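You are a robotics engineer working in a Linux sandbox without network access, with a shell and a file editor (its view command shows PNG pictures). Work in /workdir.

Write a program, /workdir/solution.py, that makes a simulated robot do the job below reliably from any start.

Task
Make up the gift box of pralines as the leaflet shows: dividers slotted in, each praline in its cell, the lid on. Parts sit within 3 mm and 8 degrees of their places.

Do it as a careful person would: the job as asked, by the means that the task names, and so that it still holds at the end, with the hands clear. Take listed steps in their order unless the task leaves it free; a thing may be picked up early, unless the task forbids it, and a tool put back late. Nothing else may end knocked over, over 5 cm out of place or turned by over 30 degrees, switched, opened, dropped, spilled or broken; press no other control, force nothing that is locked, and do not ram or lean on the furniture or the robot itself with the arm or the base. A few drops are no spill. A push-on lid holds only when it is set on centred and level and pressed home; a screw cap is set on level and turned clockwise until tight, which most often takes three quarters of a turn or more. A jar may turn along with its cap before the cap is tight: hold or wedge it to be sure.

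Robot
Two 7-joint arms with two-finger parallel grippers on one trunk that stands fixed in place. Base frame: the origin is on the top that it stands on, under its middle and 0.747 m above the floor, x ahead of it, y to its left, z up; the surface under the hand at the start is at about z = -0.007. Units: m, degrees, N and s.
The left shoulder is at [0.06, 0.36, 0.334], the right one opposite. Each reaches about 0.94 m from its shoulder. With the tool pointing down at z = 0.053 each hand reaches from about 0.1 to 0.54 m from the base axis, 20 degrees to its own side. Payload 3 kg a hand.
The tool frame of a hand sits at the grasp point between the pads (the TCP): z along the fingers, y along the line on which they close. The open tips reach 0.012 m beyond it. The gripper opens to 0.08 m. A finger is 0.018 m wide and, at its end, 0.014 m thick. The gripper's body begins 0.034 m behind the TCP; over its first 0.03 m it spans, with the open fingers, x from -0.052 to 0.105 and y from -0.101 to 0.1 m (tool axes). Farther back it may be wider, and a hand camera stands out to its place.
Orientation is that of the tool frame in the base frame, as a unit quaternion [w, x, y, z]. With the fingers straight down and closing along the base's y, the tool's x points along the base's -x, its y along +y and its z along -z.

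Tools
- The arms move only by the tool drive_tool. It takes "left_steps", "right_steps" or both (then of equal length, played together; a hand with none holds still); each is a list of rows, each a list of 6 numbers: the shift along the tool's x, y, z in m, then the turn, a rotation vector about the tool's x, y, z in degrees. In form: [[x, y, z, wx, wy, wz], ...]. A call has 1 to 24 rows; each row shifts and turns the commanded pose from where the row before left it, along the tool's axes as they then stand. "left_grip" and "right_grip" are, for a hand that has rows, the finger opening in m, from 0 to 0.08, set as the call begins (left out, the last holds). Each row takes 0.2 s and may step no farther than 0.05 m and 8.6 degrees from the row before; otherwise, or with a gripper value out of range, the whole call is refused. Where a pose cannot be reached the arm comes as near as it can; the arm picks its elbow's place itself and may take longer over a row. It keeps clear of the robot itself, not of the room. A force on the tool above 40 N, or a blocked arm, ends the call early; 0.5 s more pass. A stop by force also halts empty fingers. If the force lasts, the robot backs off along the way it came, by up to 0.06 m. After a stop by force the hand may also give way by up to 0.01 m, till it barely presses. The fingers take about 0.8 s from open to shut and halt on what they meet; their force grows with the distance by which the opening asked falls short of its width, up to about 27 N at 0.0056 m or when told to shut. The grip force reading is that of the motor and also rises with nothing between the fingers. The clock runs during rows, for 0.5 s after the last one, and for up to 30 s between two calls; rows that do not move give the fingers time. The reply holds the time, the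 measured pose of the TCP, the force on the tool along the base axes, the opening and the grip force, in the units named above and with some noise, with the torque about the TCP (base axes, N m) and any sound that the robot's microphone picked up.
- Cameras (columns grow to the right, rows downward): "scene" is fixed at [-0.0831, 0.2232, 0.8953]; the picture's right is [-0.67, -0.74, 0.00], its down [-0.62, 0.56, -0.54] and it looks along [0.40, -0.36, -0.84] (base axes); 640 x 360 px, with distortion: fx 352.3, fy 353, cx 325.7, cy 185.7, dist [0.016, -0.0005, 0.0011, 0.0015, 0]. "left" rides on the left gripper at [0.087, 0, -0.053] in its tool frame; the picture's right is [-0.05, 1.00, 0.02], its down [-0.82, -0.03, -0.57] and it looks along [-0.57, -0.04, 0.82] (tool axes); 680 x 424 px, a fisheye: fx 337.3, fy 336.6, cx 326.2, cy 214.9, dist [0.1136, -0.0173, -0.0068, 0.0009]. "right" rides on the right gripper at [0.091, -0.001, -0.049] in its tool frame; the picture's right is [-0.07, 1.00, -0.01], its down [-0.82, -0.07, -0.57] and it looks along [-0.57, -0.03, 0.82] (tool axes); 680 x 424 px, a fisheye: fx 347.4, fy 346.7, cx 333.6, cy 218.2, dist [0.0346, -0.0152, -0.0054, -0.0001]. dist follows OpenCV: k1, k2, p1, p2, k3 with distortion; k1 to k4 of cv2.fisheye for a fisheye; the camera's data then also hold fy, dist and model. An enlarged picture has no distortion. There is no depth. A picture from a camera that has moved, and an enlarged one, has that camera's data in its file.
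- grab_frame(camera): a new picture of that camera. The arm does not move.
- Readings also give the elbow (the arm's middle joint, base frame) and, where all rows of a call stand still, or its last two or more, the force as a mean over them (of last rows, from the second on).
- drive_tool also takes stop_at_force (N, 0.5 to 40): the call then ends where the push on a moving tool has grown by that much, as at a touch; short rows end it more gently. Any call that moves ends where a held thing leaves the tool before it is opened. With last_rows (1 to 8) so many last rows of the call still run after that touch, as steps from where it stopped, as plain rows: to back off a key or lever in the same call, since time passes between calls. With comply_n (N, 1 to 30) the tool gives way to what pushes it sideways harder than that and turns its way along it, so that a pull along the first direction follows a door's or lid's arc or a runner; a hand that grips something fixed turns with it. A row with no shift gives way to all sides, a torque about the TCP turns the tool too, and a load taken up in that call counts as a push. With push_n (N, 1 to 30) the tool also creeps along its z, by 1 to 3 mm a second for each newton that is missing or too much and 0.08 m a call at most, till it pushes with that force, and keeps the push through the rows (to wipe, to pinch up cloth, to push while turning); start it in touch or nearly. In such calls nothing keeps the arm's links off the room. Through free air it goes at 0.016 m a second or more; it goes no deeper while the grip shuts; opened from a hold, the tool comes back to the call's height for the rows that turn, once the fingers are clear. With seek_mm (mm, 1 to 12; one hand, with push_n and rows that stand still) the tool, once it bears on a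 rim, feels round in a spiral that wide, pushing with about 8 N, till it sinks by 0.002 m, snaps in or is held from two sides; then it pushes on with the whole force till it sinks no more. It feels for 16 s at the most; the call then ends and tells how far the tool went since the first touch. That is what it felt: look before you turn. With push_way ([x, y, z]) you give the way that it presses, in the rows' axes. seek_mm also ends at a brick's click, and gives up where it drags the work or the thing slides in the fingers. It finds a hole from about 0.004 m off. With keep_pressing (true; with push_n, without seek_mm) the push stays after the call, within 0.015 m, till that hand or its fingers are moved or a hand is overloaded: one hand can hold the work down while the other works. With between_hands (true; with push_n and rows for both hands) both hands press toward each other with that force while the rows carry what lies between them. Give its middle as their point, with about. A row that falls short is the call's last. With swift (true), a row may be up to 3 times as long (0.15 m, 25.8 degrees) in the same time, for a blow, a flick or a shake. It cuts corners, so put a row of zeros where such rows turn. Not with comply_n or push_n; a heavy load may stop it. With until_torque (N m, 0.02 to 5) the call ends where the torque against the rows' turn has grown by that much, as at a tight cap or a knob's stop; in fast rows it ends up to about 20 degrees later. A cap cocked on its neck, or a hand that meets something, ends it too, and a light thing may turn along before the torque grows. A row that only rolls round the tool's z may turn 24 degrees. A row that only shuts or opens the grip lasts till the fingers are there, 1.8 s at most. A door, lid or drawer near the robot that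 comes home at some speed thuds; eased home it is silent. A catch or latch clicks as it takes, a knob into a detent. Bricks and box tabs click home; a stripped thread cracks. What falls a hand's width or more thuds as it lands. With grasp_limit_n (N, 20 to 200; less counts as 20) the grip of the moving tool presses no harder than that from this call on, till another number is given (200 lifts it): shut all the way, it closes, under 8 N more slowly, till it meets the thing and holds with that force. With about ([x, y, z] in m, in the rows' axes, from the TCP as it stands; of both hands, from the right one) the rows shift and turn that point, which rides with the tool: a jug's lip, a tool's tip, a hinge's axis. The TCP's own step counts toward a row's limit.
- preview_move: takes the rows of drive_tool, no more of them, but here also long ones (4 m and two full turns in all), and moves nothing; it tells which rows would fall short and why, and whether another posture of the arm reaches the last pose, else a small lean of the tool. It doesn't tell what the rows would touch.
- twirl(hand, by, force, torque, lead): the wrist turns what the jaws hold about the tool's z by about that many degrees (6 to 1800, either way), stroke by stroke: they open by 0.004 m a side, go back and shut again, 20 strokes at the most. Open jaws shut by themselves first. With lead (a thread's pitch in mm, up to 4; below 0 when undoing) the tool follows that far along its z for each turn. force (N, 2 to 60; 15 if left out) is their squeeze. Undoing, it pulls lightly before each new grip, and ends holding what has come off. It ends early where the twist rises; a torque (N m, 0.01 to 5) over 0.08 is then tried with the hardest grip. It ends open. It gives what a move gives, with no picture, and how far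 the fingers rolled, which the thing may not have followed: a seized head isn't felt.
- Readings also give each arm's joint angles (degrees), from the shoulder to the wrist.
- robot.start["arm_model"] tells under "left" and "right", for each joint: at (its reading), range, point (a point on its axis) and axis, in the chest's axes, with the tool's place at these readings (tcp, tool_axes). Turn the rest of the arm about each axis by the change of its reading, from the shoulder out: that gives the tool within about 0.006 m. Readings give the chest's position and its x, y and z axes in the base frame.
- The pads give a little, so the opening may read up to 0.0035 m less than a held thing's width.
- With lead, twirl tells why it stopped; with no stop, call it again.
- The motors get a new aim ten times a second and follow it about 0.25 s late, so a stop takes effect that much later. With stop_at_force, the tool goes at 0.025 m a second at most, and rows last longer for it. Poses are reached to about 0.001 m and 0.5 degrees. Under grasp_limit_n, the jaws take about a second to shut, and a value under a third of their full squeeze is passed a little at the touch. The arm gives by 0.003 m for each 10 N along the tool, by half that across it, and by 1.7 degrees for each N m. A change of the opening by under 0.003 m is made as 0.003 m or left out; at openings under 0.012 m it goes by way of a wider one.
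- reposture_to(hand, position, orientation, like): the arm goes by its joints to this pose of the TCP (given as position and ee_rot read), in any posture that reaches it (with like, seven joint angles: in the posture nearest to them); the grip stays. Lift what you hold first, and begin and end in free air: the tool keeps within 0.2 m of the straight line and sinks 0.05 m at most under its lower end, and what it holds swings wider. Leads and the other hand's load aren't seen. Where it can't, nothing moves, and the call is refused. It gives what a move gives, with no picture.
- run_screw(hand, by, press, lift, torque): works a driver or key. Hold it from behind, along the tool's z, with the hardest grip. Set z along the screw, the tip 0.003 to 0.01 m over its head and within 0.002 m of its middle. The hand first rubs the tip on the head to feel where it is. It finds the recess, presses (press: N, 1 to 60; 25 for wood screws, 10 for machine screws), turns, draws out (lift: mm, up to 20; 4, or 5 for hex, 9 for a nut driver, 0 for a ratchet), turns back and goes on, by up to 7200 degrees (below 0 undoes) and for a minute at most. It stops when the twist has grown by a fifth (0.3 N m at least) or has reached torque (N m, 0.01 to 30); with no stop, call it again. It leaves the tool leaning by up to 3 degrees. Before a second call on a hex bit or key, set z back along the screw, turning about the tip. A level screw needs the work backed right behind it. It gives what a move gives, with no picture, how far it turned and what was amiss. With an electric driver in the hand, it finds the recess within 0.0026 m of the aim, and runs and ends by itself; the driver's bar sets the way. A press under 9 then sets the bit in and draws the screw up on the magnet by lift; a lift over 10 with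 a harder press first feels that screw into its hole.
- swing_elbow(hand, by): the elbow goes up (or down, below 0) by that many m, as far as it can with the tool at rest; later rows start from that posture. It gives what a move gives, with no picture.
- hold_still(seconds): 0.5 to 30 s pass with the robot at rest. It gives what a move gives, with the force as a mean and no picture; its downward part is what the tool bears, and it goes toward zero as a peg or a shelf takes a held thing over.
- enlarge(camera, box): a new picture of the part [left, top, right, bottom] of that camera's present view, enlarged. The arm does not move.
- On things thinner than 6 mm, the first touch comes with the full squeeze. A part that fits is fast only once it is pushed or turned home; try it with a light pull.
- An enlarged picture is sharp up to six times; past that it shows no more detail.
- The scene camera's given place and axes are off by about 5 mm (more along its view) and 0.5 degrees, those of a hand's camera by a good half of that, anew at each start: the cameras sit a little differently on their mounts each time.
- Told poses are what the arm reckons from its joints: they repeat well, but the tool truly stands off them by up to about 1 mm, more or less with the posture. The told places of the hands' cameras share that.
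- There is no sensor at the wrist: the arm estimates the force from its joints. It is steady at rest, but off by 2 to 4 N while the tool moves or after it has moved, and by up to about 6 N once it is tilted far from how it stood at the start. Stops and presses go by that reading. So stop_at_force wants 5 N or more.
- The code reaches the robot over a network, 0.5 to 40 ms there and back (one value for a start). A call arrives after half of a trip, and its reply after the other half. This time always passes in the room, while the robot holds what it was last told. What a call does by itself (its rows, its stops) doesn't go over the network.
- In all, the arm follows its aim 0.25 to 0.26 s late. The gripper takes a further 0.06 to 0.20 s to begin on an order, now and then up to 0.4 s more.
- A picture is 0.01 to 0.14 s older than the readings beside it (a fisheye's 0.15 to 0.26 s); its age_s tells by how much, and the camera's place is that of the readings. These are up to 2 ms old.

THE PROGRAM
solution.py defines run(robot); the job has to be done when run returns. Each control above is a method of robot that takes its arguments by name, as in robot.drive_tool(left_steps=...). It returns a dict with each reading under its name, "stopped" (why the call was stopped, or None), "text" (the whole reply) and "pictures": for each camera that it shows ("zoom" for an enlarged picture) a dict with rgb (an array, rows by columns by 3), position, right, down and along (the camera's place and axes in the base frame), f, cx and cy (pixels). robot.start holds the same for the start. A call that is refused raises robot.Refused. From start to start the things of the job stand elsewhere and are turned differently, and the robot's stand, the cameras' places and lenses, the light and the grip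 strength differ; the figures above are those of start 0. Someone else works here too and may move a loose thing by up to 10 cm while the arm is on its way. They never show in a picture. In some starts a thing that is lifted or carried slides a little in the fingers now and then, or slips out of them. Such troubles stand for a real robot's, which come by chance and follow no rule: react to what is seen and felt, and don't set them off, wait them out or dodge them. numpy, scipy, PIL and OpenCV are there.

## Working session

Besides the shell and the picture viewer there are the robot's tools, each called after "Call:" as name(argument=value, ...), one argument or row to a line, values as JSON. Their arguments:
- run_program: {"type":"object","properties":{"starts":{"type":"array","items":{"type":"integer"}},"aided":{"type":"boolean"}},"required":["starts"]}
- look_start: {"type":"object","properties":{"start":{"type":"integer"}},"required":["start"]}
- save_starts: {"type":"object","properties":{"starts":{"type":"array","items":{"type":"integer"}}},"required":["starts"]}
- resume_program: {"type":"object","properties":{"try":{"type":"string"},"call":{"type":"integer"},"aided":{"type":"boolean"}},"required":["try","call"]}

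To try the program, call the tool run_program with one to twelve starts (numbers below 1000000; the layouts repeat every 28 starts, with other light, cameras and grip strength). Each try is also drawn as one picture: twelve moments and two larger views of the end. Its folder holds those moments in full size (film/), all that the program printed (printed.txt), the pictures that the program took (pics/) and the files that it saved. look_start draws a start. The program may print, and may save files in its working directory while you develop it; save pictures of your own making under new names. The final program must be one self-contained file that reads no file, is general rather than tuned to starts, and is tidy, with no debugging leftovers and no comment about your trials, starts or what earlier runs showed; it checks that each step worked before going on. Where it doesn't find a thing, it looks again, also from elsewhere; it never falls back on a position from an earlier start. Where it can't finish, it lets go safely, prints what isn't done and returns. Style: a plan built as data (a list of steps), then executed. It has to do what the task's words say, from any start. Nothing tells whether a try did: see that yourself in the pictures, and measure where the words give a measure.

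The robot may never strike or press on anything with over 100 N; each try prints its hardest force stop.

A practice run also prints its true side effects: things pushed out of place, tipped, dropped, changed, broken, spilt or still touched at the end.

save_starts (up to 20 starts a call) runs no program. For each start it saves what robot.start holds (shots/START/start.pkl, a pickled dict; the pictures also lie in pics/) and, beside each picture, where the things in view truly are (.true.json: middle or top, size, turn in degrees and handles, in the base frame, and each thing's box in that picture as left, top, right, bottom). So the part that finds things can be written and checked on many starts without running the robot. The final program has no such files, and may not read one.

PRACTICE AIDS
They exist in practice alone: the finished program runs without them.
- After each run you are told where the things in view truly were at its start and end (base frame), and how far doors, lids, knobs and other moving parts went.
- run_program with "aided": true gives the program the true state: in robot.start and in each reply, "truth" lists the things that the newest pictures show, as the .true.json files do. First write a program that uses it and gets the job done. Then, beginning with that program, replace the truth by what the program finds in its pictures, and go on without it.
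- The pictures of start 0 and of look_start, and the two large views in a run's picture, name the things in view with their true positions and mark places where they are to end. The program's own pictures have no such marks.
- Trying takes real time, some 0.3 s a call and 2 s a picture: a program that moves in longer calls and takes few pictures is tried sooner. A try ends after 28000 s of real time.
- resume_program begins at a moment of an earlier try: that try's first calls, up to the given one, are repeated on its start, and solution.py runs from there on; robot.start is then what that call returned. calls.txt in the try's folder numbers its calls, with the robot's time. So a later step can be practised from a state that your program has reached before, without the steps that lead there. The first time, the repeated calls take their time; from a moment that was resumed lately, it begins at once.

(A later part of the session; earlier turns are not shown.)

```bash
cd /workdir; cat src/a_geom.py src/b_shot.py src/c_track.py src/d_shapes.py
```

```text
"""Make up the gift box of pralines: dividers slotted in, pralines in their cells, the lid on."""
import contextlib
import itertools
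from collections import namedtuple

import cv2
import numpy as np
from scipy.linalg import block_diag
from scipy.spatial.transform import Rotation

MM = 0.001


# ---------------------------------------------------------------- poses (4 x 4 matrices)

def dot(a, b):
    return np.einsum("...i,...i->...", a, b)


def length(v):
    return np.sqrt(dot(v, v))


def unit(v):
    return v / np.maximum(length(v), 1e-12)[..., None]


def spin(axis, degrees):
    a = np.radians(np.asarray(degrees, float))
    i, j = (axis + 1) % 3, (axis + 2) % 3
    m = np.zeros(a.shape + (3, 3))
    m[..., axis, axis] = 1
    m[..., i, i] = m[..., j, j] = np.cos(a)
    m[..., j, i] = np.sin(a)
    m[..., i, j] = -np.sin(a)
    return m


def frame(place=(0, 0, 0), axes=np.eye(3)):
    pose = np.eye(4)
    pose[:3, :3], pose[:3, 3] = axes, place
    return pose


def flat(x, y, z, yaw=0.0):
    return frame((x, y, z), spin(2, yaw))


def turned(axis, degrees):
    return frame(axes=spin(axis, degrees))


def nudge(step):
    """The pose of a shift (m) and a rotation vector (degrees)."""
    return frame(step[:3], cv2.Rodrigues(np.radians(np.asarray(step[3:6], float)))[0])


def step_of(pose):
    return np.r_[pose[:3, 3], Rotation.from_matrix(pose[:3, :3]).as_rotvec(degrees=True)]


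def inverse(pose):
    return frame(-pose[:3, :3].T @ pose[:3, 3], pose[:3, :3].T)


def carry(pose, points):
    return np.asarray(points) @ pose[:3, :3].T + pose[:3, 3]


def raised(pose, height):
    return frame((0, 0, height)) @ pose


def yaw_of(pose):
    return np.degrees(np.arctan2(pose[1, 0], pose[0, 0]))


def tilt_of(pose):
    return np.degrees(np.arccos(np.clip(pose[2, 2], -1, 1)))


def apart(a, b):
    """Distance and angle between two poses."""
    step = step_of(inverse(a) @ b)
    return length(step[:3]), length(step[3:])


def differ(a, b, distance, angle):
    return np.greater(apart(a, b), (distance, angle)).any()


DOWN = turned(1, 180)


# ---------------------------------------------------------------- pictures

TONES = np.array([[0.33, 1.0, 0.5], [0.5, -1.0, 0.5], [0.17, 0.0, -1.0]], np.float32)
BRIGHT, RED, YELLOW = np.eye(3)
ANY = np.zeros(3)


def pierced(eye, points, blocks):
    """Which of the sight lines from the eye to the points pass through a block [low, high]."""
    hit = np.zeros(points.shape[:-1], bool)
    sight = points - eye
    limit = 1 - 0.6 * MM / length(sight)
    pace = 1 / np.where(sight == 0, 1e-12, sight)
    for low, high in blocks:
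        a, b = (low - eye) * pace, (high - eye) * pace
        enter, leave = np.minimum(a, b).max(-1), np.maximum(a, b).min(-1)
        hit |= (enter < leave) & (leave > 0) & (enter < limit)
    return hit


def gripper_blocks(opening):
    finger = np.array([[[-11, -1, -8], [11, 16, 14]], [[-11, 5, -20], [11, 30, -4]],
                       [[-13, 15, -36], [13, 48, -14]]]) * MM + [0, opening / 2, 0]
    return np.vstack([finger, finger * [1, -1, 1], np.array([[[-52, -101, -64], [34, 101, -32]]]) * MM])


def told_camera(picture):
    axes = np.column_stack([picture[k] for k in ("right", "down", "along")])
    return frame(picture["position"], Rotation.from_matrix(axes).as_matrix())


class Shot:
    """A picture as log brightness, redness and yellowness, with its camera and what blocks its view."""

    def __init__(self, picture, tool, mount, opening):
        self.camera = tool @ mount
        self.eye, self.tool, self.opening = self.camera[:3, 3], tool, opening
        self.focal = np.array([picture["f"], picture.get("fy", picture["f"])])
        self.middle = np.array([picture["cx"], picture["cy"]])
        self.fisheye = picture.get("dist")
        self.smooth = cv2.GaussianBlur(np.asarray(picture["rgb"], np.float32), (0, 0), 0.6)
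        self.tones = np.log(self.smooth + 25) @ TONES
        self.screens = [(tool, gripper_blocks(opening))]

    def pixels(self, points):
        local = carry(inverse(self.camera), points)
        if self.fisheye is None:
            return local[..., :2] / np.maximum(local[..., 2:], 1e-3) * self.focal + self.middle
        angle = np.minimum(np.arctan2(length(local[..., :2]), local[..., 2]), 1.5)
        bent = angle * np.polyval([*self.fisheye[::-1], 1], angle ** 2)
        return unit(local[..., :2]) * bent[..., None] * self.focal + self.middle

    def sample(self, pixels, image=None):
        image = self.tones if image is None else image
        grid = pixels.astype(np.float32).reshape(len(pixels), -1, 2)
        values = cv2.remap(image, grid, None, cv2.INTER_CUBIC, borderMode=cv2.BORDER_REPLICATE)
        return values.reshape(pixels.shape[:-1] + image.shape[2:])

    def colour(self, points):
        """The tones at some points, against the white of the fingers."""
        fingers = [(8.85 * MM, side * (self.opening / 2 + y * MM), z * MM)
                   for side in (1, -1) for y, z in ((12, -4), (12, 0), (12, 4), (14, -9), (18, -14))]
        return np.subtract(*(np.median(self.sample(self.pixels(some)), 0) for some in (points, carry(self.tool, fingers))))

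    def sees(self, points, screens=()):
        pixels = self.pixels(points)
        seen = ((pixels > 3) & (pixels < np.array(self.tones.shape[1::-1]) - 4)).all(-1)
        seen &= unit(points - self.eye) @ self.camera[:3, 2] > 0.55
        for pose, blocks in [*self.screens, *screens]:
            back = inverse(pose)
            seen[seen] = ~pierced(carry(back, self.eye), carry(back, points[seen]), blocks)
        return seen

    def plan(self, low, high, z, pitch):
        """The picture laid on a level plane: its points, their tones and which of them are seen."""
        x, y = np.meshgrid(np.arange(low[0], high[0], pitch), np.arange(low[1], high[1], pitch))
        points = np.stack([x, y, np.full_like(x, z)], -1)
        spread = 0.35 * pitch * self.focal[0] / max(self.eye[2] - z, 0.05)
        return points, self.sample(self.pixels(points), cv2.GaussianBlur(self.tones, (0, 0), spread)), self.sees(points)


# ---------------------------------------------------------------- fitting shapes to pictures
# A shape is a function of the eye's place that gives short pieces of edge, one a row: the piece's
# middle, its run, and the tone that is greater on its left as the eye sees it.

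Fit = namedtuple("Fit", "pose scale score share")


def edges(corners, tone, closed=False, pitch=4 * MM):
    corners = np.asarray(corners, float)
    pieces = []
    for a, b in zip(corners, np.roll(corners, -1, 0) if closed else corners[1:]):
        count = max(1, round(length(b - a) / pitch))
        middles = a + np.outer((np.arange(count) + 0.5) / count, b - a)
        pieces.append(np.hstack([middles, np.tile(np.r_[(b - a) / count, tone], (count, 1))]))
    return np.vstack(pieces)


def outline(eye, corners, tone, pitch=4 * MM):
    """The outline of a convex body, with the body on its left."""
    along = unit(corners.mean(0) - eye)
    right = unit(np.cross(along, [0.31, 0.95, 0.02]))
    sight = corners - eye
    view = np.column_stack([sight @ right, sight @ np.cross(along, right)]) / np.maximum(sight @ along, MM)[:, None]
    order = cv2.convexHull(1000 * view.astype(np.float32), clockwise=True, returnPoints=False)[:, 0]
    return edges(corners[order], tone, True, pitch)


def rectangle(x, y, z):
    return np.array([[x, y, z], [-x, y, z], [-x, -y, z], [x, -y, z]])


def corners_of(block):
    return np.array(list(itertools.product(*np.transpose(block))))


def unhidden(eye, pieces, blocks):
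    return pieces[~pierced(eye, pieces[:, :3], blocks)]


def moved(shape, pose):
    """A shape that lies at a pose in another frame."""
    def pieces_at(eye):
        pieces = shape(carry(inverse(pose), eye))
        return np.hstack([carry(pose, pieces[:, :3]), pieces[:, 3:6] @ pose[:3, :3].T, pieces[:, 6:]])
    return pieces_at


def toned(steps, tones):
    """How far steps in tone go the expected way; where none is expected, any way counts."""
    return np.where(tones.any(-1), dot(steps, tones), 0.7 * length(steps))


class Trace:
    """Pieces of edge as a shot shows them, in pixels, and how they flow as their shape moves."""

    def __init__(self, shot, pieces, placed):
        points, self.shot, self.tones = pieces[:, :3], shot, pieces[:, 6:].astype(np.float32)
        self.middles = shot.pixels(placed(points))
        self.runs = 10 * (shot.pixels(placed(points + 0.1 * pieces[:, 3:6])) - self.middles)
        self.normals = unit(self.runs[:, ::-1] * [1, -1])
        self.flow = 100 * np.stack([shot.pixels(placed(points, 0.01 * e)) - self.middles for e in np.eye(7)], 1)
        self.span = np.sqrt(dot(self.flow, self.flow).sum(1).mean())

    def merits(self, moves, spread):
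        """How well each move lays the pieces on edges, in a picture blurred to suit the moves' spread."""
        some = np.random.default_rng(0).permutation(len(self.middles))[:200]
        width = max(0.8, 0.12 * spread * self.span)
        soft = cv2.GaussianBlur(self.shot.tones, (0, 0), 0.7 * width)
        places = self.middles[some] + np.tensordot(moves, self.flow[some], (1, 1))
        left, right = (cv2.remap(soft, np.float32(places + k * self.normals[some]), None, cv2.INTER_LINEAR, borderMode=cv2.BORDER_REPLICATE)
                       for k in (width, -width))
        step = toned(left - right, self.tones[some])
        return (step / (np.abs(step) + 0.15)).mean(1)

    def profiles(self, reach=10):
        """Across each piece: its flow, the edge strength (0 but at its peaks) and the peaks' offsets."""
        across = np.arange(-reach - 2, reach + 3)
        grid = self.middles[:, None] + across[:, None] * self.normals[:, None]
        colour = sum(self.shot.sample(grid + k * self.runs[:, None], self.shot.smooth) for k in (-0.375, -0.125, 0.125, 0.375)) / 4
        slope = ((colour[:, 2:] - colour[:, :-2]) / (cv2.GaussianBlur(colour, (17, 1), 4)[:, 1:-1] + 25)) @ TONES
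        step = toned(slope, self.tones[:, None])
        before, here, after = step[:, :-2], step[:, 1:-1], step[:, 2:]
        peak = (here > before) & (here >= after) & (here > 0)
        offsets = across[2:-2] + np.where(peak, 0.5 * (after - before) / np.maximum(2 * here - before - after, 1e-6), 0)
        return dot(self.flow, self.normals[:, None]), np.where(peak, here ** 2 / (here ** 2 + 0.05 ** 2), 0), offsets


def likeliest_move(traces):
    """A narrowing random search for the move, in standard deviations, that lays most pieces on edges."""
    dice = np.random.default_rng(0)
    best, spread = np.zeros((1, 7)), 1.3
    while spread * max(trace.span for trace in traces) > 1.5:
        moves = np.vstack([best, best[dice.integers(len(best), size=1200)] + spread * dice.normal(size=(1200, 7))])
        merit = np.mean([trace.merits(moves, spread) for trace in traces], 0) - 0.001 * dot(moves, moves)
        best, spread = moves[np.argsort(-merit)[:25]], 0.62 * spread
    return best[0]


def track(shots, shape, pose, scale, slack, screens=()):
    """Fit a shape near a pose; slack is the doubt in its shift (mm), its turn (degrees) and its scale."""
    slack, move = np.multiply(slack, [MM, MM, MM, 1, 1, 1, 1]), np.zeros(7)

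    def placed(points, more=0):
        step = (move + more) * slack
        return carry(pose @ nudge(step), points * scale * (1 + step[6]))

    for stage in range(3):
        drawn = [shape(carry(inverse(pose @ nudge(move * slack)), shot.eye) / scale) for shot in shots]
        seen = [pieces[shot.sees(placed(pieces[:, :3]), screens)] for shot, pieces in zip(shots, drawn)]
        traces = [Trace(shot, pieces, placed) for shot, pieces in zip(shots, seen) if len(pieces) > 7]
        if not traces:
            return Fit(pose, scale, 0.0, 0.0)
        if stage == 0:
            move = likeliest_move(traces)
            continue
        rates, strength, offsets = map(np.concatenate, zip(*(trace.profiles() for trace in traces)))
        change = np.zeros(7)
        for width in (3.0, 2.5, 2.0, 1.5, 1.2, 1.2)[stage - 1:]:
            support = strength * np.exp(-0.5 * ((offsets - (rates @ change)[:, None]) / width) ** 2)
            weights, found = support.max(1), offsets[np.arange(len(rates)), support.argmax(1)]
            stiffness = rates.T @ (0.3 * weights[:, None] * rates) + np.eye(7)
            change = np.linalg.solve(stiffness, rates.T @ (0.3 * weights * found) - move)
        move = move + change
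    return Fit(pose @ nudge(move * slack), scale * (1 + move[6] * slack[6]), weights.mean(), len(rates) / sum(map(len, drawn)))


def search(shot, stencil, z, around, span, yaws):
    """Likely level poses of a thing from its top view: stencil lists (x0, x1, y0, y1, yellowness) in mm."""
    pitch, half = 3 * MM, 56
    points, tones, seen = shot.plan(np.subtract(around[:2], span + half * pitch), np.add(around[:2], span + half * pitch), z, pitch)
    if seen.sum() < 500:
        return []
    seen = seen.astype(np.float32)
    image = (tones[..., 2] - np.median(tones[seen > 0, 2])) * seen
    y, x = np.mgrid[-3 * half:3 * half + 1, -3 * half:3 * half + 1]
    drawn = np.zeros(x.shape + (2,), np.float32)
    for x0, x1, y0, y1, value in stencil:
        drawn[(x >= x0) & (x <= x1) & (y >= y0) & (y <= y1)] = value, 1
    drawn = cv2.GaussianBlur(drawn, (0, 0), 2.5)

    def summed(a, b):
        return cv2.matchTemplate(a, np.ascontiguousarray(b), cv2.TM_CCORR)

    found = []
    for yaw in yaws:
        copy = cv2.warpAffine(drawn, cv2.getRotationMatrix2D((3 * half, 3 * half), -yaw, 1), x.shape)[::3, ::3]
        pattern, area = copy[..., 0], copy[..., 1]
        count = np.maximum(summed(seen, area), 1)
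        a, b = summed(image, area) / count, summed(seen, pattern) / count
        spread = np.abs(summed(image ** 2, area) / count - a * a) * np.abs(summed(seen, pattern ** 2) / count - b * b)
        likeness = (summed(image, pattern) / count - a * b) / np.sqrt(spread + 0.0005) * (count / area.sum()) ** 0.3
        _, merit, _, (column, row) = cv2.minMaxLoc(likeness)
        found.append((merit, *points[row + half, column + half, :2], yaw))
    return sorted(found, reverse=True)


# ---------------------------------------------------------------- the things, at their usual size
# A thing's frame lies under its middle, with x along its length. Their common scale is measured.

def block(x, y, low, high):
    return np.array([[-x, -y, low], [x, y, high]]) * MM


def both_ways(blocks):
    return np.vstack([blocks, blocks * [-1, -1, 1]])


RIM, FLOOR, CELL = 17.2 * MM, 3.6 * MM, 40 * MM
FLANGE, WALL = block(130.6, 50.7, 0, 3.5), block(126.5, 46.6, 3.5, 16.7)
BOX_SIDES = both_ways(np.array([[[120, -46, 3], [126, 46, 16.5]], [[-126, 40, 3], [126, 46, 16.5]]]) * MM)
BOX_STENCIL = [(-145, 145, -64, 64, 0), (-128, 128, -48, 48, 1), (-118, 118, -38, 38, 0.2)]
LONG, SHORT = block(123.15, 1.5, 0, 13.3), block(43.25, 1.5, 0, 13.3)
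BOARD = block(118.5, 66, 0, 7.4)
RACK_SEATS = [flat(0, 54.6 * MM, 7.4 * MM)] + [flat(k * 38.1 * MM, -18.2 * MM, 7.4 * MM, 90) for k in range(-2, 3)]
RACK_STENCIL = [(-135, 135, -82, 82, 0), (-118, 118, -66, 66, 0.4)]
LID = block(130.5, 50.4, 0, 32.4)
KNOT, BOW = block(12, 6, 33.4, 51), block(11, 39, 33.4, 54.5)
LID_STENCIL = [(-150, 150, -70, 70, 1), (-132, 132, -52, 52, 0), (-11, 11, -52, 52, 1.2)]
TRAY_FLOOR = 4 * MM
PRALINE = block(13, 13, 0, 25.7)
LEAFLET_FACE = turned(0, 60)
LEAFLET = np.array([[-200, 0, -4], [200, 287, 0]]) * MM
LEAFLET_BERTH, TRAY_BERTH = np.array([[-270, -70, 0], [270, 220, 4]]) * MM, block(40, 40, 0, 4)


def box_outline(eye):
    lip = edges(rectangle(119.9, 40, 16.7) * MM, -YELLOW, True)
    return np.vstack([outline(eye, corners_of(WALL), YELLOW),
                      unhidden(eye, outline(eye, corners_of(FLANGE), -YELLOW), [WALL]),
                      lip[np.cross(lip[:, 3:6], eye - lip[:, :3])[:, 2] < 0],
                      unhidden(eye, edges(rectangle(119.65, 39.75, 4.2) * MM, -YELLOW, True), BOX_SIDES)])


def box_shape(eye):
    """From nearby the box also shows a dark seam between its wall and its liner."""
    return np.vstack([box_outline(eye), edges(rectangle(124.55, 44.6, 17.2) * MM, -BRIGHT, True),
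                      edges(rectangle(123.7, 43.7, 16.85) * MM, BRIGHT, True)])


def divider_shape(body):
    """Its outline, and the upper edges of its ends and notches, which look darker than its top."""
    x, y, z = body[1]
    bevel, faces = (1.5 * MM, [x, 78 * MM, 38 * MM, -2 * MM]) if body is LONG else (0, [x])
    corners = np.vstack([rectangle(x, y, 0), rectangle(x, y, z - bevel), rectangle(x - bevel, y, z)])

    def shape(eye):
        return np.vstack([outline(eye, corners, YELLOW, 2 * MM), *(
            edges([[side * face, side * k * y, z - bevel] for k in (0.8, -0.8)], -BRIGHT, pitch=0.4 * MM)
            for face in faces for side in (1, -1) if 4 * MM < side * eye[0] - face < 2 * eye[2])])
    return shape


def notch_spots(body):
    """Spots in a divider's middle plane that lie in its notches."""
    along, height = (np.arange(-80, 81, 40), 10.5) if body is LONG else ([0], 2.8)
    return np.array([(x + dx, 0, height + dz) for x in along for dx in (-0.7, 0, 0.7) for dz in (-1, 0, 1)]) * MM


def rack_shape(filled):
    dividers = [moved(divider_shape(SHORT if k else LONG), RACK_SEATS[k]) for k in filled]
    return lambda eye: np.vstack([outline(eye, corners_of(BOARD), ANY), *(shape(eye)[::2] for shape in dividers)])


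def rack_stencil(filled):
    bars = [np.sort(carry(RACK_SEATS[k], SHORT if k else LONG), 0) / MM for k in filled]
    return RACK_STENCIL + [(low[0] - 1, high[0] + 1, low[1] - 1, high[1] + 1, 1) for low, high in bars]


def lid_shape(eye):
    band = np.array([[10.8, -50.4, 1], [10.8, -50.4, 32.4], [10.8, -44, 32.4]]) * MM
    ribbon = np.vstack([edges(band * [x, y, 1], x * y * RED, pitch=2 * MM) for x in (1, -1) for y in (1, -1)])
    return np.vstack([unhidden(eye, outline(eye, corners_of(LID), -0.6 * (YELLOW + BRIGHT)), [BOW]),
                      unhidden(eye, ribbon, [LID, BOW])])


def rings(*sizes):
    a = np.radians(np.arange(0, 360, 12))
    return np.vstack([np.column_stack([r * np.cos(a), r * np.sin(a), np.full_like(a, z)]) for r, z in sizes]) * MM


# A flavour's tones against the white of the fingers, then those of its topping against the rest.
FLAVOURS = {"white": (0.04, 0.01, 0.07, -0.98, 0.11, 0.16), "dark": (-1.3, 0.15, 0.14, 1.13, -0.02, 0.31),
            "pistachio": (-0.32, -0.12, 0.46, -0.43, -0.08, 0.09), "cherry": (-1.22, 1.17, 0.49, 0, 0, 0),
            "orange": (-0.43, 0.44, 0.67, -0.77, 0.09, -0.03), "milk": (-0.8, 0.38, 0.36, 0.9, -0.36, -0.3)}
SWEET = rings((12.43, 10.3), (12.43, 20.2), (11.2, 22.4), (7.9, 24.3), (3.2, 25.5))
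TOPPING = rings((2.75, 24.6), (3.6, 25.8), (2.75, 27), (0.6, 27.6))


def praline_shape(flavour=None):
    """The dark cup, the sweet and its topping; a light sweet also shows at the foot of the cup."""
    light, topping = (0, ANY) if flavour is None else (FLAVOURS[flavour][0] > -1, np.sign(FLAVOURS[flavour][3]) * BRIGHT)
    cup = rings((12.4, 2.65 if light else 0.8), (13.7, 10.4))

    def shape(eye):
        pieces = [unhidden(eye, outline(eye, cup, -BRIGHT), [block(9, 9, 11, 24)]), outline(eye, SWEET, ANY)]
        return np.vstack(pieces + [outline(eye, TOPPING, topping)[::2]] * (flavour != "cherry"))
    return shape


def leaflet_shape(eye):
    drawings = [(-145, 180, -11), (-48, 180, -11), (48, 177, -11), (145, 178, -11), (-48, 54, -11), (48, 65, -11), (145, 60, 0)]
    return np.vstack([edges(carry(LEAFLET_FACE @ flat(0, 143.5 * MM, 0), rectangle(200, 143.5, 0) * MM), BRIGHT - YELLOW, True, 15 * MM),
                      *(edges(carry(LEAFLET_FACE @ flat(x * MM, y * MM, 0, yaw), rectangle(42, 17, 0) * MM), -BRIGHT, True, 12 * MM)
                        for x, y, yaw in drawings)])


def pads_shape(opening):
    lines = [([[8.85, 9.6, -5.67], [8.85, 9.6, 9.54], [8.85, 1, 9.54]], -BRIGHT),
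             ([[8.85, 13.1, 9.54], [8.85, 10.1, 9.54]], BRIGHT),
             ([[8.85, 1, -5.67], [8.85, 7.5, -5.67]], ANY),
             ([[-8.85, 1, -5.67], [-8.85, 7.5, -5.67]], ANY),
             ([[-8.85, 8.74, -5.67], [8.85, 8.74, -5.67]], -BRIGHT)]
    pad = np.vstack([edges(np.array(line) * MM + [0, opening / 2, 0], tone, pitch=0.7 * MM) for line, tone in lines])
    return lambda eye: np.vstack([pad, pad * [1, -1, 1, -1, 1, -1, 1, 1, 1]])
```

```bash
cd /workdir; cat src/e_find.py src/f_arm.py
```

```text
# ---------------------------------------------------------------- finding things anew

def merit_of(fit):
    return fit.score * np.sqrt(fit.share)


def best_of(fits):
    return max(fits, key=merit_of, default=Fit(None, 1.0, 0.0, 0.0))


def is_good(fit, score):
    return fit.score > score and fit.share > 0.6


def likely_poses(shot, stencil, z, around, span, yaws=range(0, 180, 4), count=3):
    poses = []
    for _, x, y, yaw in search(shot, stencil, z, around, span, yaws):
        if all(differ(flat(x, y, z, yaw), other, 0.02, 15) for other in poses):
            poses.append(flat(x, y, z, yaw))
    return poses[:count]


def find_flat(shot, stencil, shape, height, table, scale, *scope):
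    """The best fit of a level thing anywhere within a span of a place."""
    return best_of(track([shot], shape, raised(guess, -height), scale, [4, 4, 4, 0.3, 0.3, 2, 0.02])
                   for guess in likely_poses(shot, stencil, table + height, *scope))


def find_leaflet(shot, table):
    fits = [track([shot], leaflet_shape, flat(x, y, table, yaw), 1.05, [40, 40, 0, 0, 0, 9, 0.04])
            for x in (0.38, 0.52) for y in np.arange(-0.42, 0.15, 0.09) for yaw in (-72, -93, -115)]
    fits = sorted(fits, key=lambda fit: -fit.score * fit.share)[:4]
    return best_of(track([shot], leaflet_shape, fit.pose, fit.scale, [15, 15, 3, 0.3, 0.3, 4, 0.07]) for fit in fits)


def round_spots(shot, z, around, span):
    """Places on a level plane that have edges all round at a praline's radius."""
    points, tones, seen = shot.plan(np.subtract(around[:2], span), np.add(around[:2], span), z, 2 * MM)
    slopes = [cv2.Sobel(tones, -1, *axis) for axis in ((1, 0), (0, 1))]
    merit = np.zeros(seen.shape)
    for a in np.radians(np.arange(0, 360, 22.5)):
        step = length(np.cos(a) * slopes[0] + np.sin(a) * slopes[1])
        edge = cv2.dilate(seen * step ** 2 / (step ** 2 + 0.5), np.ones((3, 3)))
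        merit += np.roll(edge, np.rint([-6.5 * np.sin(a), -6.5 * np.cos(a)]).astype(int), (0, 1)) / 16
    merit = cv2.GaussianBlur(merit, (0, 0), 1)
    peaks = (merit == cv2.dilate(merit, np.ones((15, 15)))) & (merit > 0.5) & seen
    return points[peaks][np.argsort(-merit[peaks])][:30]


def flavour_of(shot, fit):
    """The flavour whose colours are nearest to a praline's, and how far off they are."""
    shoulder, top = (shot.colour(carry(fit.pose, fit.scale * points))
                     for points in (rings((6.5, 24.8), (9, 23.8), (11, 22.5)), rings((0.7, 26.3), (1.6, 26.3))))
    misses = {}
    for flavour, tones in FLAVOURS.items():
        spread = [0.22, 0.06, 0.1, 0.15, 0.08, 0.1] + np.abs(tones) * [0, 0.2, 0.25, 0.1, 0.1, 0.2]
        spread[3:] += 0 if tones[3] else 0.5
        misses[flavour] = length((np.r_[shoulder, top - shoulder] - tones) / spread)
    return min(misses.items(), key=lambda item: item[1])


def find_pralines(shot, floor, scale, around, span):
    """Standing pralines as (sureness, flavour, pose)."""
    found = []
    for x, y, _ in round_spots(shot, floor + 12 * MM, around, span):
        fit = best_of(track([shot], praline_shape(flavour), flat(x, y, floor), scale, [3, 3, 1, 0, 0, 0, 0.01])
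                      for flavour in (None, "cherry"))
        flavour, miss = flavour_of(shot, fit)
        if fit.score - 0.07 * miss > 0.45 and fit.share > 0.7:
            found.append((fit.score - 0.07 * miss, flavour, fit.pose))
    return found


def track_fallen(shots, part, pose, scale, slack, screens=()):
    """Fit a part that may lie anyhow; the pose is that of its middle."""
    x, y, z = np.ptp(part.body, axis=0) / (2 * MM)
    turns = np.minimum(np.degrees(slack / np.hypot([y, z, x], [z, x, y])), 20)
    return track(shots, moved(part.kind.shape, frame(-part.kind.body.mean(0))), pose, scale, [slack, slack, slack, *turns, 0], screens)


def colour_match(shot, part, pose):
    """How well the colour round a part's supposed middle suits it: about 1 if it does."""
    if part.name in FLAVOURS:
        tones = np.array(FLAVOURS[part.name][:3])
        return 1.1 - 0.1 * length((shot.colour(carry(pose, rings((7, 4), (9, 7)))) - tones) / ([0.25, 0.06, 0.1] + np.abs(tones) * [0, 0.2, 0.25]))
    line = np.linspace(*part.body * [0.9, 0, 0], 20)
    return 1.0 if part.name == "lid" else np.clip((shot.colour(carry(pose, line)) @ YELLOW - 0.2) / 0.45, 0, 1.2)


def find_fallen(shot, part, guesses, table, scale, around):
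    """The best fit of a part that may lie anyhow, at the guessed poses or anywhere round a place."""
    if part.name in FLAVOURS:
        lies = [np.eye(4), *(turned(2, yaw) @ turned(1, 95) for yaw in range(0, 360, 60))]
        more = [frame(spot) @ lie for spot in round_spots(shot, table + 0.016, around, 0.24)[:10] for lie in lies]
    elif part.name == "lid":
        more = [raised(pose, drop) for pose in likely_poses(shot, LID_STENCIL, table + 0.035, around, 0.15) for drop in (-0.016, -0.004)]
    else:
        half = part.body[1, 0] / MM
        bars = likely_poses(shot, [(-half - 9, half + 9, -15, 15, 0), (-half, half, -6, 6, 1)], table + 0.01, around, 0.24, count=8)
        more = [pose @ turned(0, roll) for pose in bars for roll in (0, 90)]
    fits = [track_fallen([shot], part, guess, scale, 6) for guess in guesses + more]
    return best_of(fit._replace(score=fit.score * colour_match(shot, part, fit.pose)) for fit in fits)


# ---------------------------------------------------------------- the arms' postures and paths

SHOULDER = np.array([0.06, -0.36, 0.334])
UPPER, CRANK, FORE, WRIST, TOOL = 0.316, 0.0825, 0.384, 0.088, 0.207
LIMITS = np.array([[-164, 164], [-99, 99], [-164, 164], [6, 174], [-164, 164], [-33, 179], [-209, 119]], float)
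MIRROR = {"right": np.array([1.0, 1, 1]), "left": np.array([1.0, -1, 1])}

# Balls (x, y, z, radius in mm) that cover each link of the right arm, and the robot's fixed parts
# with the berth that the arms' controller keeps from them.
LINK_BALLS = [np.array(balls) * MM for balls in (
    [(0, -80, 0, 60), (0, -30, 0, 60), (0, -40, -60, 60), (0, 0, -120, 60), (0, 0, -170, 60)],
    [(0, 30, 0, 60), (0, 80, 0, 60), (0, 40, 60, 60), (0, 0, 120, 60), (0, 0, 170, 60)],
    [(-82, 0, -100, 60), (-50, 30, -40, 55), (0, 60, 0, 55), (0, 20, 0, 55)],
    [(-80, 0, 95, 60), (0, -20, 0, 55), (0, -60, 0, 55), (-50, -30, 40, 55)],
    [(0, 0, -220, 60), (0, 50, -180, 50), (0, 80, -130, 35), (0, 90, -70, 35), (0, 70, 0, 85)],
    [(0, 0, 0, 50), (-85, 0, 10, 48), (-85, 0, -40, 68)],
    [(0, 0, -135, 47), (0, -70, -120, 25), (90, 0, -56, 20), (55, 0, -75, 15), (-40, 0, -70, 20),
     *((0, y, z, 29) for y in (-75, -40, 0, 40, 75) for z in (-85, -62))])]
FIXED_BALLS = np.array([*((x, y, z, r) for x, z, r in ((55, 40, 112), (60, 100, 97), (-20, 50, 118)) for y in (360, -360)),
                        (0, 0, 30, 70), (45, 0, 90, 38),
                        *((-11 * k - 8, 0, 120 + 50 * k, 42) for k in range(12))]) * MM
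NO_BALLS = np.zeros((0, 4))


def links(side, q):
    """Frames (origin, axes) of the turret, upper arm, elbow, forearm, wrist and tool."""
    q = np.asarray(q, float)
    r1 = spin(2, q[..., 0])
    r2 = r1 @ spin(1, q[..., 1])
    r3 = r2 @ spin(2, q[..., 2])
    r4 = r3 @ spin(1, q[..., 3])
    r5 = r4 @ spin(2, q[..., 4])
    r6 = r5 @ spin(1, q[..., 5])
    r7 = r6 @ spin(2, q[..., 6])
    shoulder = np.broadcast_to(SHOULDER, r1.shape[:-1])
    elbow = shoulder + r3 @ [CRANK, 0, UPPER]
    wrist = elbow + r4 @ [-CRANK, 0, FORE]
    tcp = wrist + r6 @ [-WRIST, 0, TOOL]
    m = MIRROR[side]
    return [(p * m, r * np.outer(m, m)) for p, r in
            ((shoulder, r1), (shoulder, r2), (elbow, r3), (elbow, r4), (wrist, r5), (wrist, r6), (tcp, r7))]


def postures(side, p, r, last):
    """Joint angles [branch, len(last), 7] that give the pose with the given last joints; nan where none."""
    m = MIRROR[side]
    p, r = p * m, r * np.outer(m, m)
    r6 = r @ spin(2, -last)
    reach = p - r6 @ [-WRIST, 0, TOOL] - SHOULDER
    a, b = np.hypot(UPPER, CRANK), np.hypot(FORE, CRANK)
    found = []
    with np.errstate(invalid="ignore"):
        q4 = np.degrees(np.arccos((dot(reach, reach) - a * a - b * b) / (2 * a * b))
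                        + np.arctan2(CRANK, UPPER) + np.arctan2(CRANK, FORE))
        in4 = spin(1, -q4) @ [CRANK, 0, UPPER] + [-CRANK, 0, FORE]
        in6 = np.einsum("...ji,...j->...i", r6, reach)
        for sign in (1, -1):
            q6 = np.degrees(sign * np.arccos(in4[..., 2] / np.hypot(in6[..., 0], in6[..., 2]))
                            - np.arctan2(in6[..., 0], in6[..., 2]))
            in5 = np.einsum("...ij,...j->...i", spin(1, q6), in6)
            q5 = np.degrees(np.arctan2(0, in4[..., 0]) - np.arctan2(in5[..., 1], in5[..., 0]))
            r3 = r6 @ spin(1, -q6) @ spin(2, -q5) @ spin(1, -q4)
            for s in (1, -1):
                q1 = np.degrees(np.arctan2(s * r3[..., 1, 2], s * r3[..., 0, 2]))
                q2 = s * np.degrees(np.arccos(np.clip(r3[..., 2, 2], -1, 1)))
                q3 = np.degrees(np.arctan2(s * r3[..., 2, 1], -s * r3[..., 2, 0]))
                found.append(np.stack([q1, q2, q3, q4, (q5 + 180) % 360 - 180, (q6 + 107) % 360 - 107, last + 0 * q4], -1))
    return np.array(found)


def tool_pose(side, q):
    return frame(*links(side, q)[-1])


def jacobian(side, q):
    """Shift (m) and turn (rad) of the tool for a radian of each joint."""
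    frames = links(side, q)
    columns = []
    for (origin, axes), k in zip(frames, (2, 1, 2, 1, 2, 1, 2)):
        axis = axes[..., k] * (MIRROR[side][1] if k == 2 else 1)
        columns.append(np.concatenate([np.cross(axis, frames[-1][0] - origin), axis], -1))
    return np.stack(columns, -1)


def risen(side, q, height):
    """The postures that the least turning of the joints gives as the tool goes straight up."""
    for _ in range(5):
        q = q + np.degrees(np.linalg.pinv(jacobian(side, q))[..., 2] * height / 5)
    return q


def slack_of(q):
    return np.minimum(q - LIMITS[:, 0], LIMITS[:, 1] - q)


def balls_of(side, q, load=NO_BALLS):
    groups = [*LINK_BALLS[:-1], np.vstack([LINK_BALLS[-1], load * [*MIRROR[side], 1]])]
    middles = [origin[..., None, :] + (group[:, :3] * MIRROR[side]) @ np.swapaxes(axes, -1, -2)
               for (origin, axes), group in zip(links(side, q), groups)]
    return np.concatenate(middles, -2), np.vstack(groups)[:, 3]


class Room:
    """What one arm has to keep clear of: the robot, the table and the things (pose, blocks) on it."""

    def __init__(self, side, other_posture, table, things, balked=()):
        self.side, self.table, self.balked = side, table, balked
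        middles, radii = balls_of("left" if side == "right" else "right", other_posture)
        self.balls = np.vstack([np.column_stack([middles, radii + 0.034]), FIXED_BALLS])
        self.blocks = [(inverse(pose @ frame(body.mean(0))), np.ptp(body, axis=0) / 2) for pose, blocks in things for body in blocks]

    def clearance(self, points):
        """How far points lie from the nearest block."""
        nearest = np.ones(points.shape[:-1])
        for back, half in self.blocks:
            beyond = np.abs(carry(back, points)) - half
            nearest = np.minimum(nearest, length(np.maximum(beyond, 0)) + np.minimum(beyond.max(-1), 0))
        return nearest

    def gaps(self, q, load=NO_BALLS):
        """The free space round each ball of the arm and its load: to the robot [..., 0, :] and to things [..., 1, :]."""
        middles, radii = balls_of(self.side, q, load)
        moving, hand = middles[..., 10:, :], middles[..., 22:, :]
        robot = (length(moving[..., None, :] - self.balls[:, :3]) - self.balls[:, 3]).min(-1)
        own = (length(hand[..., None, :] - middles[..., None, :10, :]) - radii[:10]).min(-1)
        own[..., 4:] -= 0.03
        robot[..., 12:] = np.minimum(robot[..., 12:], own)
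        return np.stack([robot, np.minimum(moving[..., 2] - self.table, self.clearance(moving))], -2) - radii[10:]

    def stances(self, pose, rise):
        """Postures with the tool so far over a pose that can go straight down to it, and their awkwardness."""
        q = postures(self.side, pose[:3, 3], pose[:3, :3], np.arange(-200.0, 112, 4)).reshape(-1, 7)
        q = q[(slack_of(np.nan_to_num(q, nan=999)) > 4).all(1)]
        ends = np.stack([q, risen(self.side, q, rise)])
        slack, gap = slack_of(ends).min(0), self.gaps(ends).min((0, 3))
        agility = np.linalg.svd(jacobian(self.side, ends) * np.repeat([1, 0.3], 3)[:, None], compute_uv=False)[..., -1].min(0)
        cost = (3 * (np.maximum(1 - slack / [30, 25, 30, 12, 30, 20, 25], 0) ** 2).sum(1)
                + 6 * np.maximum(1 - gap.min(1) / 0.03, 0) ** 2 + 1000 * np.maximum(0.006 - gap[:, 0], 0)
                + 6 * np.maximum(1 - agility / 0.08, 0) ** 2
                + sum(12 * np.exp(-(length(ends[1] - posture) / 45) ** 2) for posture in self.balked))
        fine = (slack.min(1) > 3) & (gap > [-0.015, 0.004]).all(1) & (agility > 0.025)
        return ends[1, fine], cost[fine]

    def path(self, start, goal, load, attempt):
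        """Postures from start to goal that keep the tool's height and lean and stay clear; None if none is found."""
        sweep = length(np.diff(links(self.side, np.linspace(start, goal, 9))[-1][0], axis=0)).sum()
        count = int(np.clip(max(np.abs(goal - start).max() / 10, sweep / 0.05) + 4 + 2 * attempt, 4, 40))
        share = np.linspace(0, 1, count + 1)[:, None]
        way = start + share * (goal - start)
        way += np.sin(np.pi * share) * np.random.default_rng(attempt).normal(size=7) * 8 * attempt
        ends = np.array([np.r_[tool_pose(self.side, q)[2]] for q in (start, goal)])
        arch = np.sqrt(np.abs(np.sin(np.pi * share))) * [0, 0, 0, max(0.08 * attempt - ends[:, 3].mean(), 0)]
        wanted = (ends[0] + share * (ends[1] - ends[0]) + arch)[1:-1, None]
        given = self.gaps(way[[0, -1]], load).min(0)
        margin = np.minimum(given, 0.045)

        def faults(q):
            place, axes = links(self.side, q)[-1]
            bearing = (np.concatenate([axes[..., 2, :], place[..., 2:]], -1) - wanted) * [20, 20, 20, 150]
            crowding = np.maximum(margin - self.gaps(q, load), 0).reshape(*q.shape[:-1], -1)
            return np.concatenate([bearing, 900 * crowding, 2.5 * np.maximum(8 - slack_of(q), 0)], -1)

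        inner = count - 1
        springs = np.kron(2 * np.eye(inner) - np.eye(inner, k=1) - np.eye(inner, k=-1), np.eye(7))
        for _ in range(40):
            tried = faults(way[1:-1, None] + 0.05 * np.eye(8, 7, -1))
            rates = (tried[:, 1:] - tried[:, :1]) / 0.05
            stiffness = springs + block_diag(*(rates @ np.swapaxes(rates, 1, 2) + 0.3 * np.eye(7)))
            pull = np.diff(way, 2, axis=0) - dot(rates, tried[:, :1])
            step = np.linalg.solve(stiffness, pull.ravel()).reshape(-1, 7)
            way[1:-1] += 0.7 * step * min(1, 12 / np.abs(step).max(initial=1e-9))
            if np.abs(step).max() < 0.3:
                break
        dense = np.vstack([way[:-1] + k * np.diff(way, axis=0) for k in (0.25, 0.5, 0.75, 1)])
        least = np.minimum(given - [[0.01], [0.004]], [[0.013], [0.022]])
        return way if (self.gaps(dense, load) > least).all() and slack_of(way[1:]).min() > 2 else None


def corners_on(way):
    """The few postures of a path between which it is nearly straight."""
    first = 0
    for last in range(2, len(way)):
        stretch = way[first:last + 1]
        if np.ptp(stretch, axis=0).max() > 40 or np.abs(stretch - np.linspace(way[first], way[last], len(stretch))).max() > 1:
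            first = last - 1
            yield way[first]
    yield way[-1]
```

```bash
cd /workdir; cat src/g_hand.py src/h_plan.py
```

```text
# ---------------------------------------------------------------- driving a hand

class Setback(Exception):
    """Something did not go as planned; the step is taken up again."""


class Hand:
    def __init__(self, robot, side):
        self.robot, self.side = robot, side
        self.held = self.grasp = self.in_hand = None
        self.balked = []
        self.note(robot.start)
        self.aim = self.pose
        self.told_mount = self.mount = inverse(self.pose) @ told_camera(self.picture())

    def note(self, reply):
        w, x, y, z = reply[f"{self.side}_ee_rot"]
        self.pose = frame(reply[f"{self.side}_position"], Rotation.from_quat([x, y, z, w]).as_matrix())
        self.posture = np.array(reply[f"{self.side}_joint angles"], float)
        self.opening, self.squeeze = reply[f"{self.side}_opening"], reply[f"{self.side}_finger_force"]
        self.stopped = reply["stopped"]

    def drive(self, rows, grip=None, **options):
        if grip is not None:
            options[f"{self.side}_grip"] = float(np.clip(grip, 0, 0.08))
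        self.note(self.robot.drive_tool(**{f"{self.side}_steps": np.asarray(rows, float).tolist()}, **options))

    def grip(self, opening):
        self.drive(np.zeros((1, 6)), opening)
        if self.stopped:
            self.aim = self.pose

    def pause(self):
        self.note(self.robot.hold_still(seconds=0.5))

    def pinch(self, width):
        """Hold something frail lightly: close up to it, then shut by the jaws' smallest step."""
        for play in (0.7 * MM, 0.4 * MM, 0.1 * MM):
            self.grip(width + play)
            self.grip(self.opening - 2.35 * MM)
            if self.squeeze > 1.5:
                return
            self.grip(width + 8 * MM)

    def is_holding(self):
        return self.opening > 1.5 * MM and self.squeeze > 0.7

    def arrive(self, goal):
        """Rows go on from the commanded pose, which is known better than the measured one unless the arm fell short."""
        self.aim = self.pose if self.stopped or differ(self.pose, goal, 1.3 * MM, 0.7) else goal

    def move(self, *goals, pace=0.02, **options):
        """Go straight through poses, at most pace metres a row; with stop_at_force, a touch may end it."""
        poses = [self.aim]
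        for start, goal in zip((self.aim, *goals), goals):
            step = step_of(inverse(start) @ goal)
            count = int(np.ceil(max(length(step[:3]), length(step[3:]) / 300, pace) / pace))
            poses += [start @ nudge(step * (k + 1) / count) for k in range(count)]
        rows = [step_of(inverse(a) @ b) for a, b in zip(poses, poses[1:] + poses[-1:])]
        for some in np.array_split(rows, -(-len(rows) // 24)):
            self.drive(some, **options)
            if self.stopped:
                break
        self.arrive(goals[-1])
        if self.stopped:
            if "stop_at_force" not in options:
                raise Setback(self.stopped)
        elif differ(self.pose, goals[-1], 0.004, 2.5):
            self.balked.append(self.posture)
            raise Setback(f"the {self.side} hand did not get to its place")

    def travel(self, goal, room):
        """Go by the joints to a posture, or by rows where that is refused; False if there is no way."""
        way = next((way for attempt in range(6) if (way := room.path(self.posture, goal, self.load(), attempt)) is not None), None)
        if way is None:
            self.balked.append(goal)
            return False
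        for q in corners_on(way):
            pose = tool_pose(self.side, q)
            x, y, z, w = Rotation.from_matrix(pose[:3, :3]).as_quat().tolist()
            try:
                self.note(self.robot.reposture_to(hand=self.side, position=pose[:3, 3].tolist(), orientation=[w, x, y, z], like=q.tolist()))
                self.arrive(pose)
            except self.robot.Refused:
                self.move(*(tool_pose(self.side, between) for between in np.linspace(self.posture, q, 4)[1:]))
            if self.stopped:
                raise Setback(self.stopped)
        return True

    def load(self):
        """Balls that cover the fingers and what they hold, in the tool's frame."""
        balls = [(0, side * (self.opening / 2 + y), z, radius)
                 for side in (1, -1) for y, z, radius in ((0.007, 0.002, 0.011), (0.022, -0.02, 0.016))]
        if self.held is not None:
            radius = self.held.body[1, 2] / 2
            spans = [np.linspace(-half, half, 1 + int(half / 0.018)) for half in np.maximum(self.held.body[1, :2] - radius, 0)]
            balls += [(*carry(self.in_hand, (x, y, radius)), radius) for x, y in itertools.product(*spans)]
        return np.array(balls)

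    def picture(self, window=None):
        if window is None:
            return self.robot.grab_frame(camera=self.side)["pictures"][self.side]
        return self.robot.enlarge(camera=self.side, box=window)["pictures"]["zoom"]

    def look(self, window=None):
        picture = self.picture(window)
        return Shot(picture, told_camera(picture) @ inverse(self.told_mount), self.mount, self.opening)

    def look_closer(self, shot, points, margin=12):
        """An enlarged picture of the part of the present view that shows the points."""
        pixels = shot.pixels(points)
        middle, half = (pixels.max(0) + pixels.min(0)) / 2, np.ptp(pixels, axis=0) / 2 + margin
        size = np.array(shot.tones.shape[1::-1])
        low = np.clip(middle - half, 0, size - 40)
        return self.look([int(v) for v in (*low, *np.clip(middle + half, low + 40, size))])

    def calibrate(self):
        """Find where the camera truly sits from where it sees the finger pads."""
        self.grip(0.08)
        pads = pads_shape(self.opening)
        shot = self.look_closer(self.look(), carry(self.pose, pads(None)[:, :3]), 45)
        shot.screens = []
        fit = best_of(track([shot], pads, shot.tool, 1.0, [slack, slack, slack, 0.3, 0.3, 0.3, 0]) for slack in (3, 4, 6))
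        if fit.score > 0.7:
            self.mount = inverse(fit.pose) @ shot.camera


# ---------------------------------------------------------------- the plan

# holds: places along the part at which it may be held, and tips: the finger tips' height on it (mm);
# turns, seat_turns: the turns of the hand at which it is taken and put in; gape, width: the opening
# before the grip and in it; play: how far to the side and upward of its seat it may be seen (mm).
Kind = namedtuple("Kind", "body shape holds tips turns seat_turns gape width play")
KINDS = {
    "long divider": Kind(LONG, divider_shape(LONG), (-60, -80, -20, 20), 4, (0, 180), (0, 180), 0.02, 0.003, (3.5, 3)),
    "short divider": Kind(SHORT, divider_shape(SHORT), (18, -18), 4, (0, 180), (0, 180), 0.02, 0.003, (3.5, 3)),
    "lid": Kind(LID, lid_shape, (0,), 36, (90, 270), (0, 180), 0.045, 0.023, (5, 4)),
    **{flavour: Kind(PRALINE, praline_shape(flavour), (0,), 13.8, range(0, 360, 10), (45, 135, 225, 315), 0.0335, 0.0249, (2, 4))
       for flavour in FLAVOURS}}

# The leaflet's view from above, and the order in which it has the pralines put in.
FROM_ABOVE = (("orange", "milk", "pistachio", "cherry", "white", "dark"),
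              ("dark", "white", "cherry", "pistachio", "milk", "orange"))
FILLING_ORDER = ("white", "dark", "pistachio", "cherry", "orange", "milk")

Step = namedtuple("Step", "name seat")


def make_plan():
    """The steps in the leaflet's order; a seat is (x, y, z, yaw) in the box's frame."""
    return [Step("long divider", (0, 0, FLOOR, 0)),
            *(Step("short divider", (k * CELL, 0, FLOOR, 90)) for k in (-2, 2, -1, 1, 0)),
            *(Step(flavour, ((row.index(flavour) - 2.5) * CELL, (0.5 - k) * CELL, FLOOR, 0))
              for flavour in FILLING_ORDER for k, row in enumerate(FROM_ABOVE)),
            Step("lid", (0, 0, FLANGE[1, 2], 0))]
```

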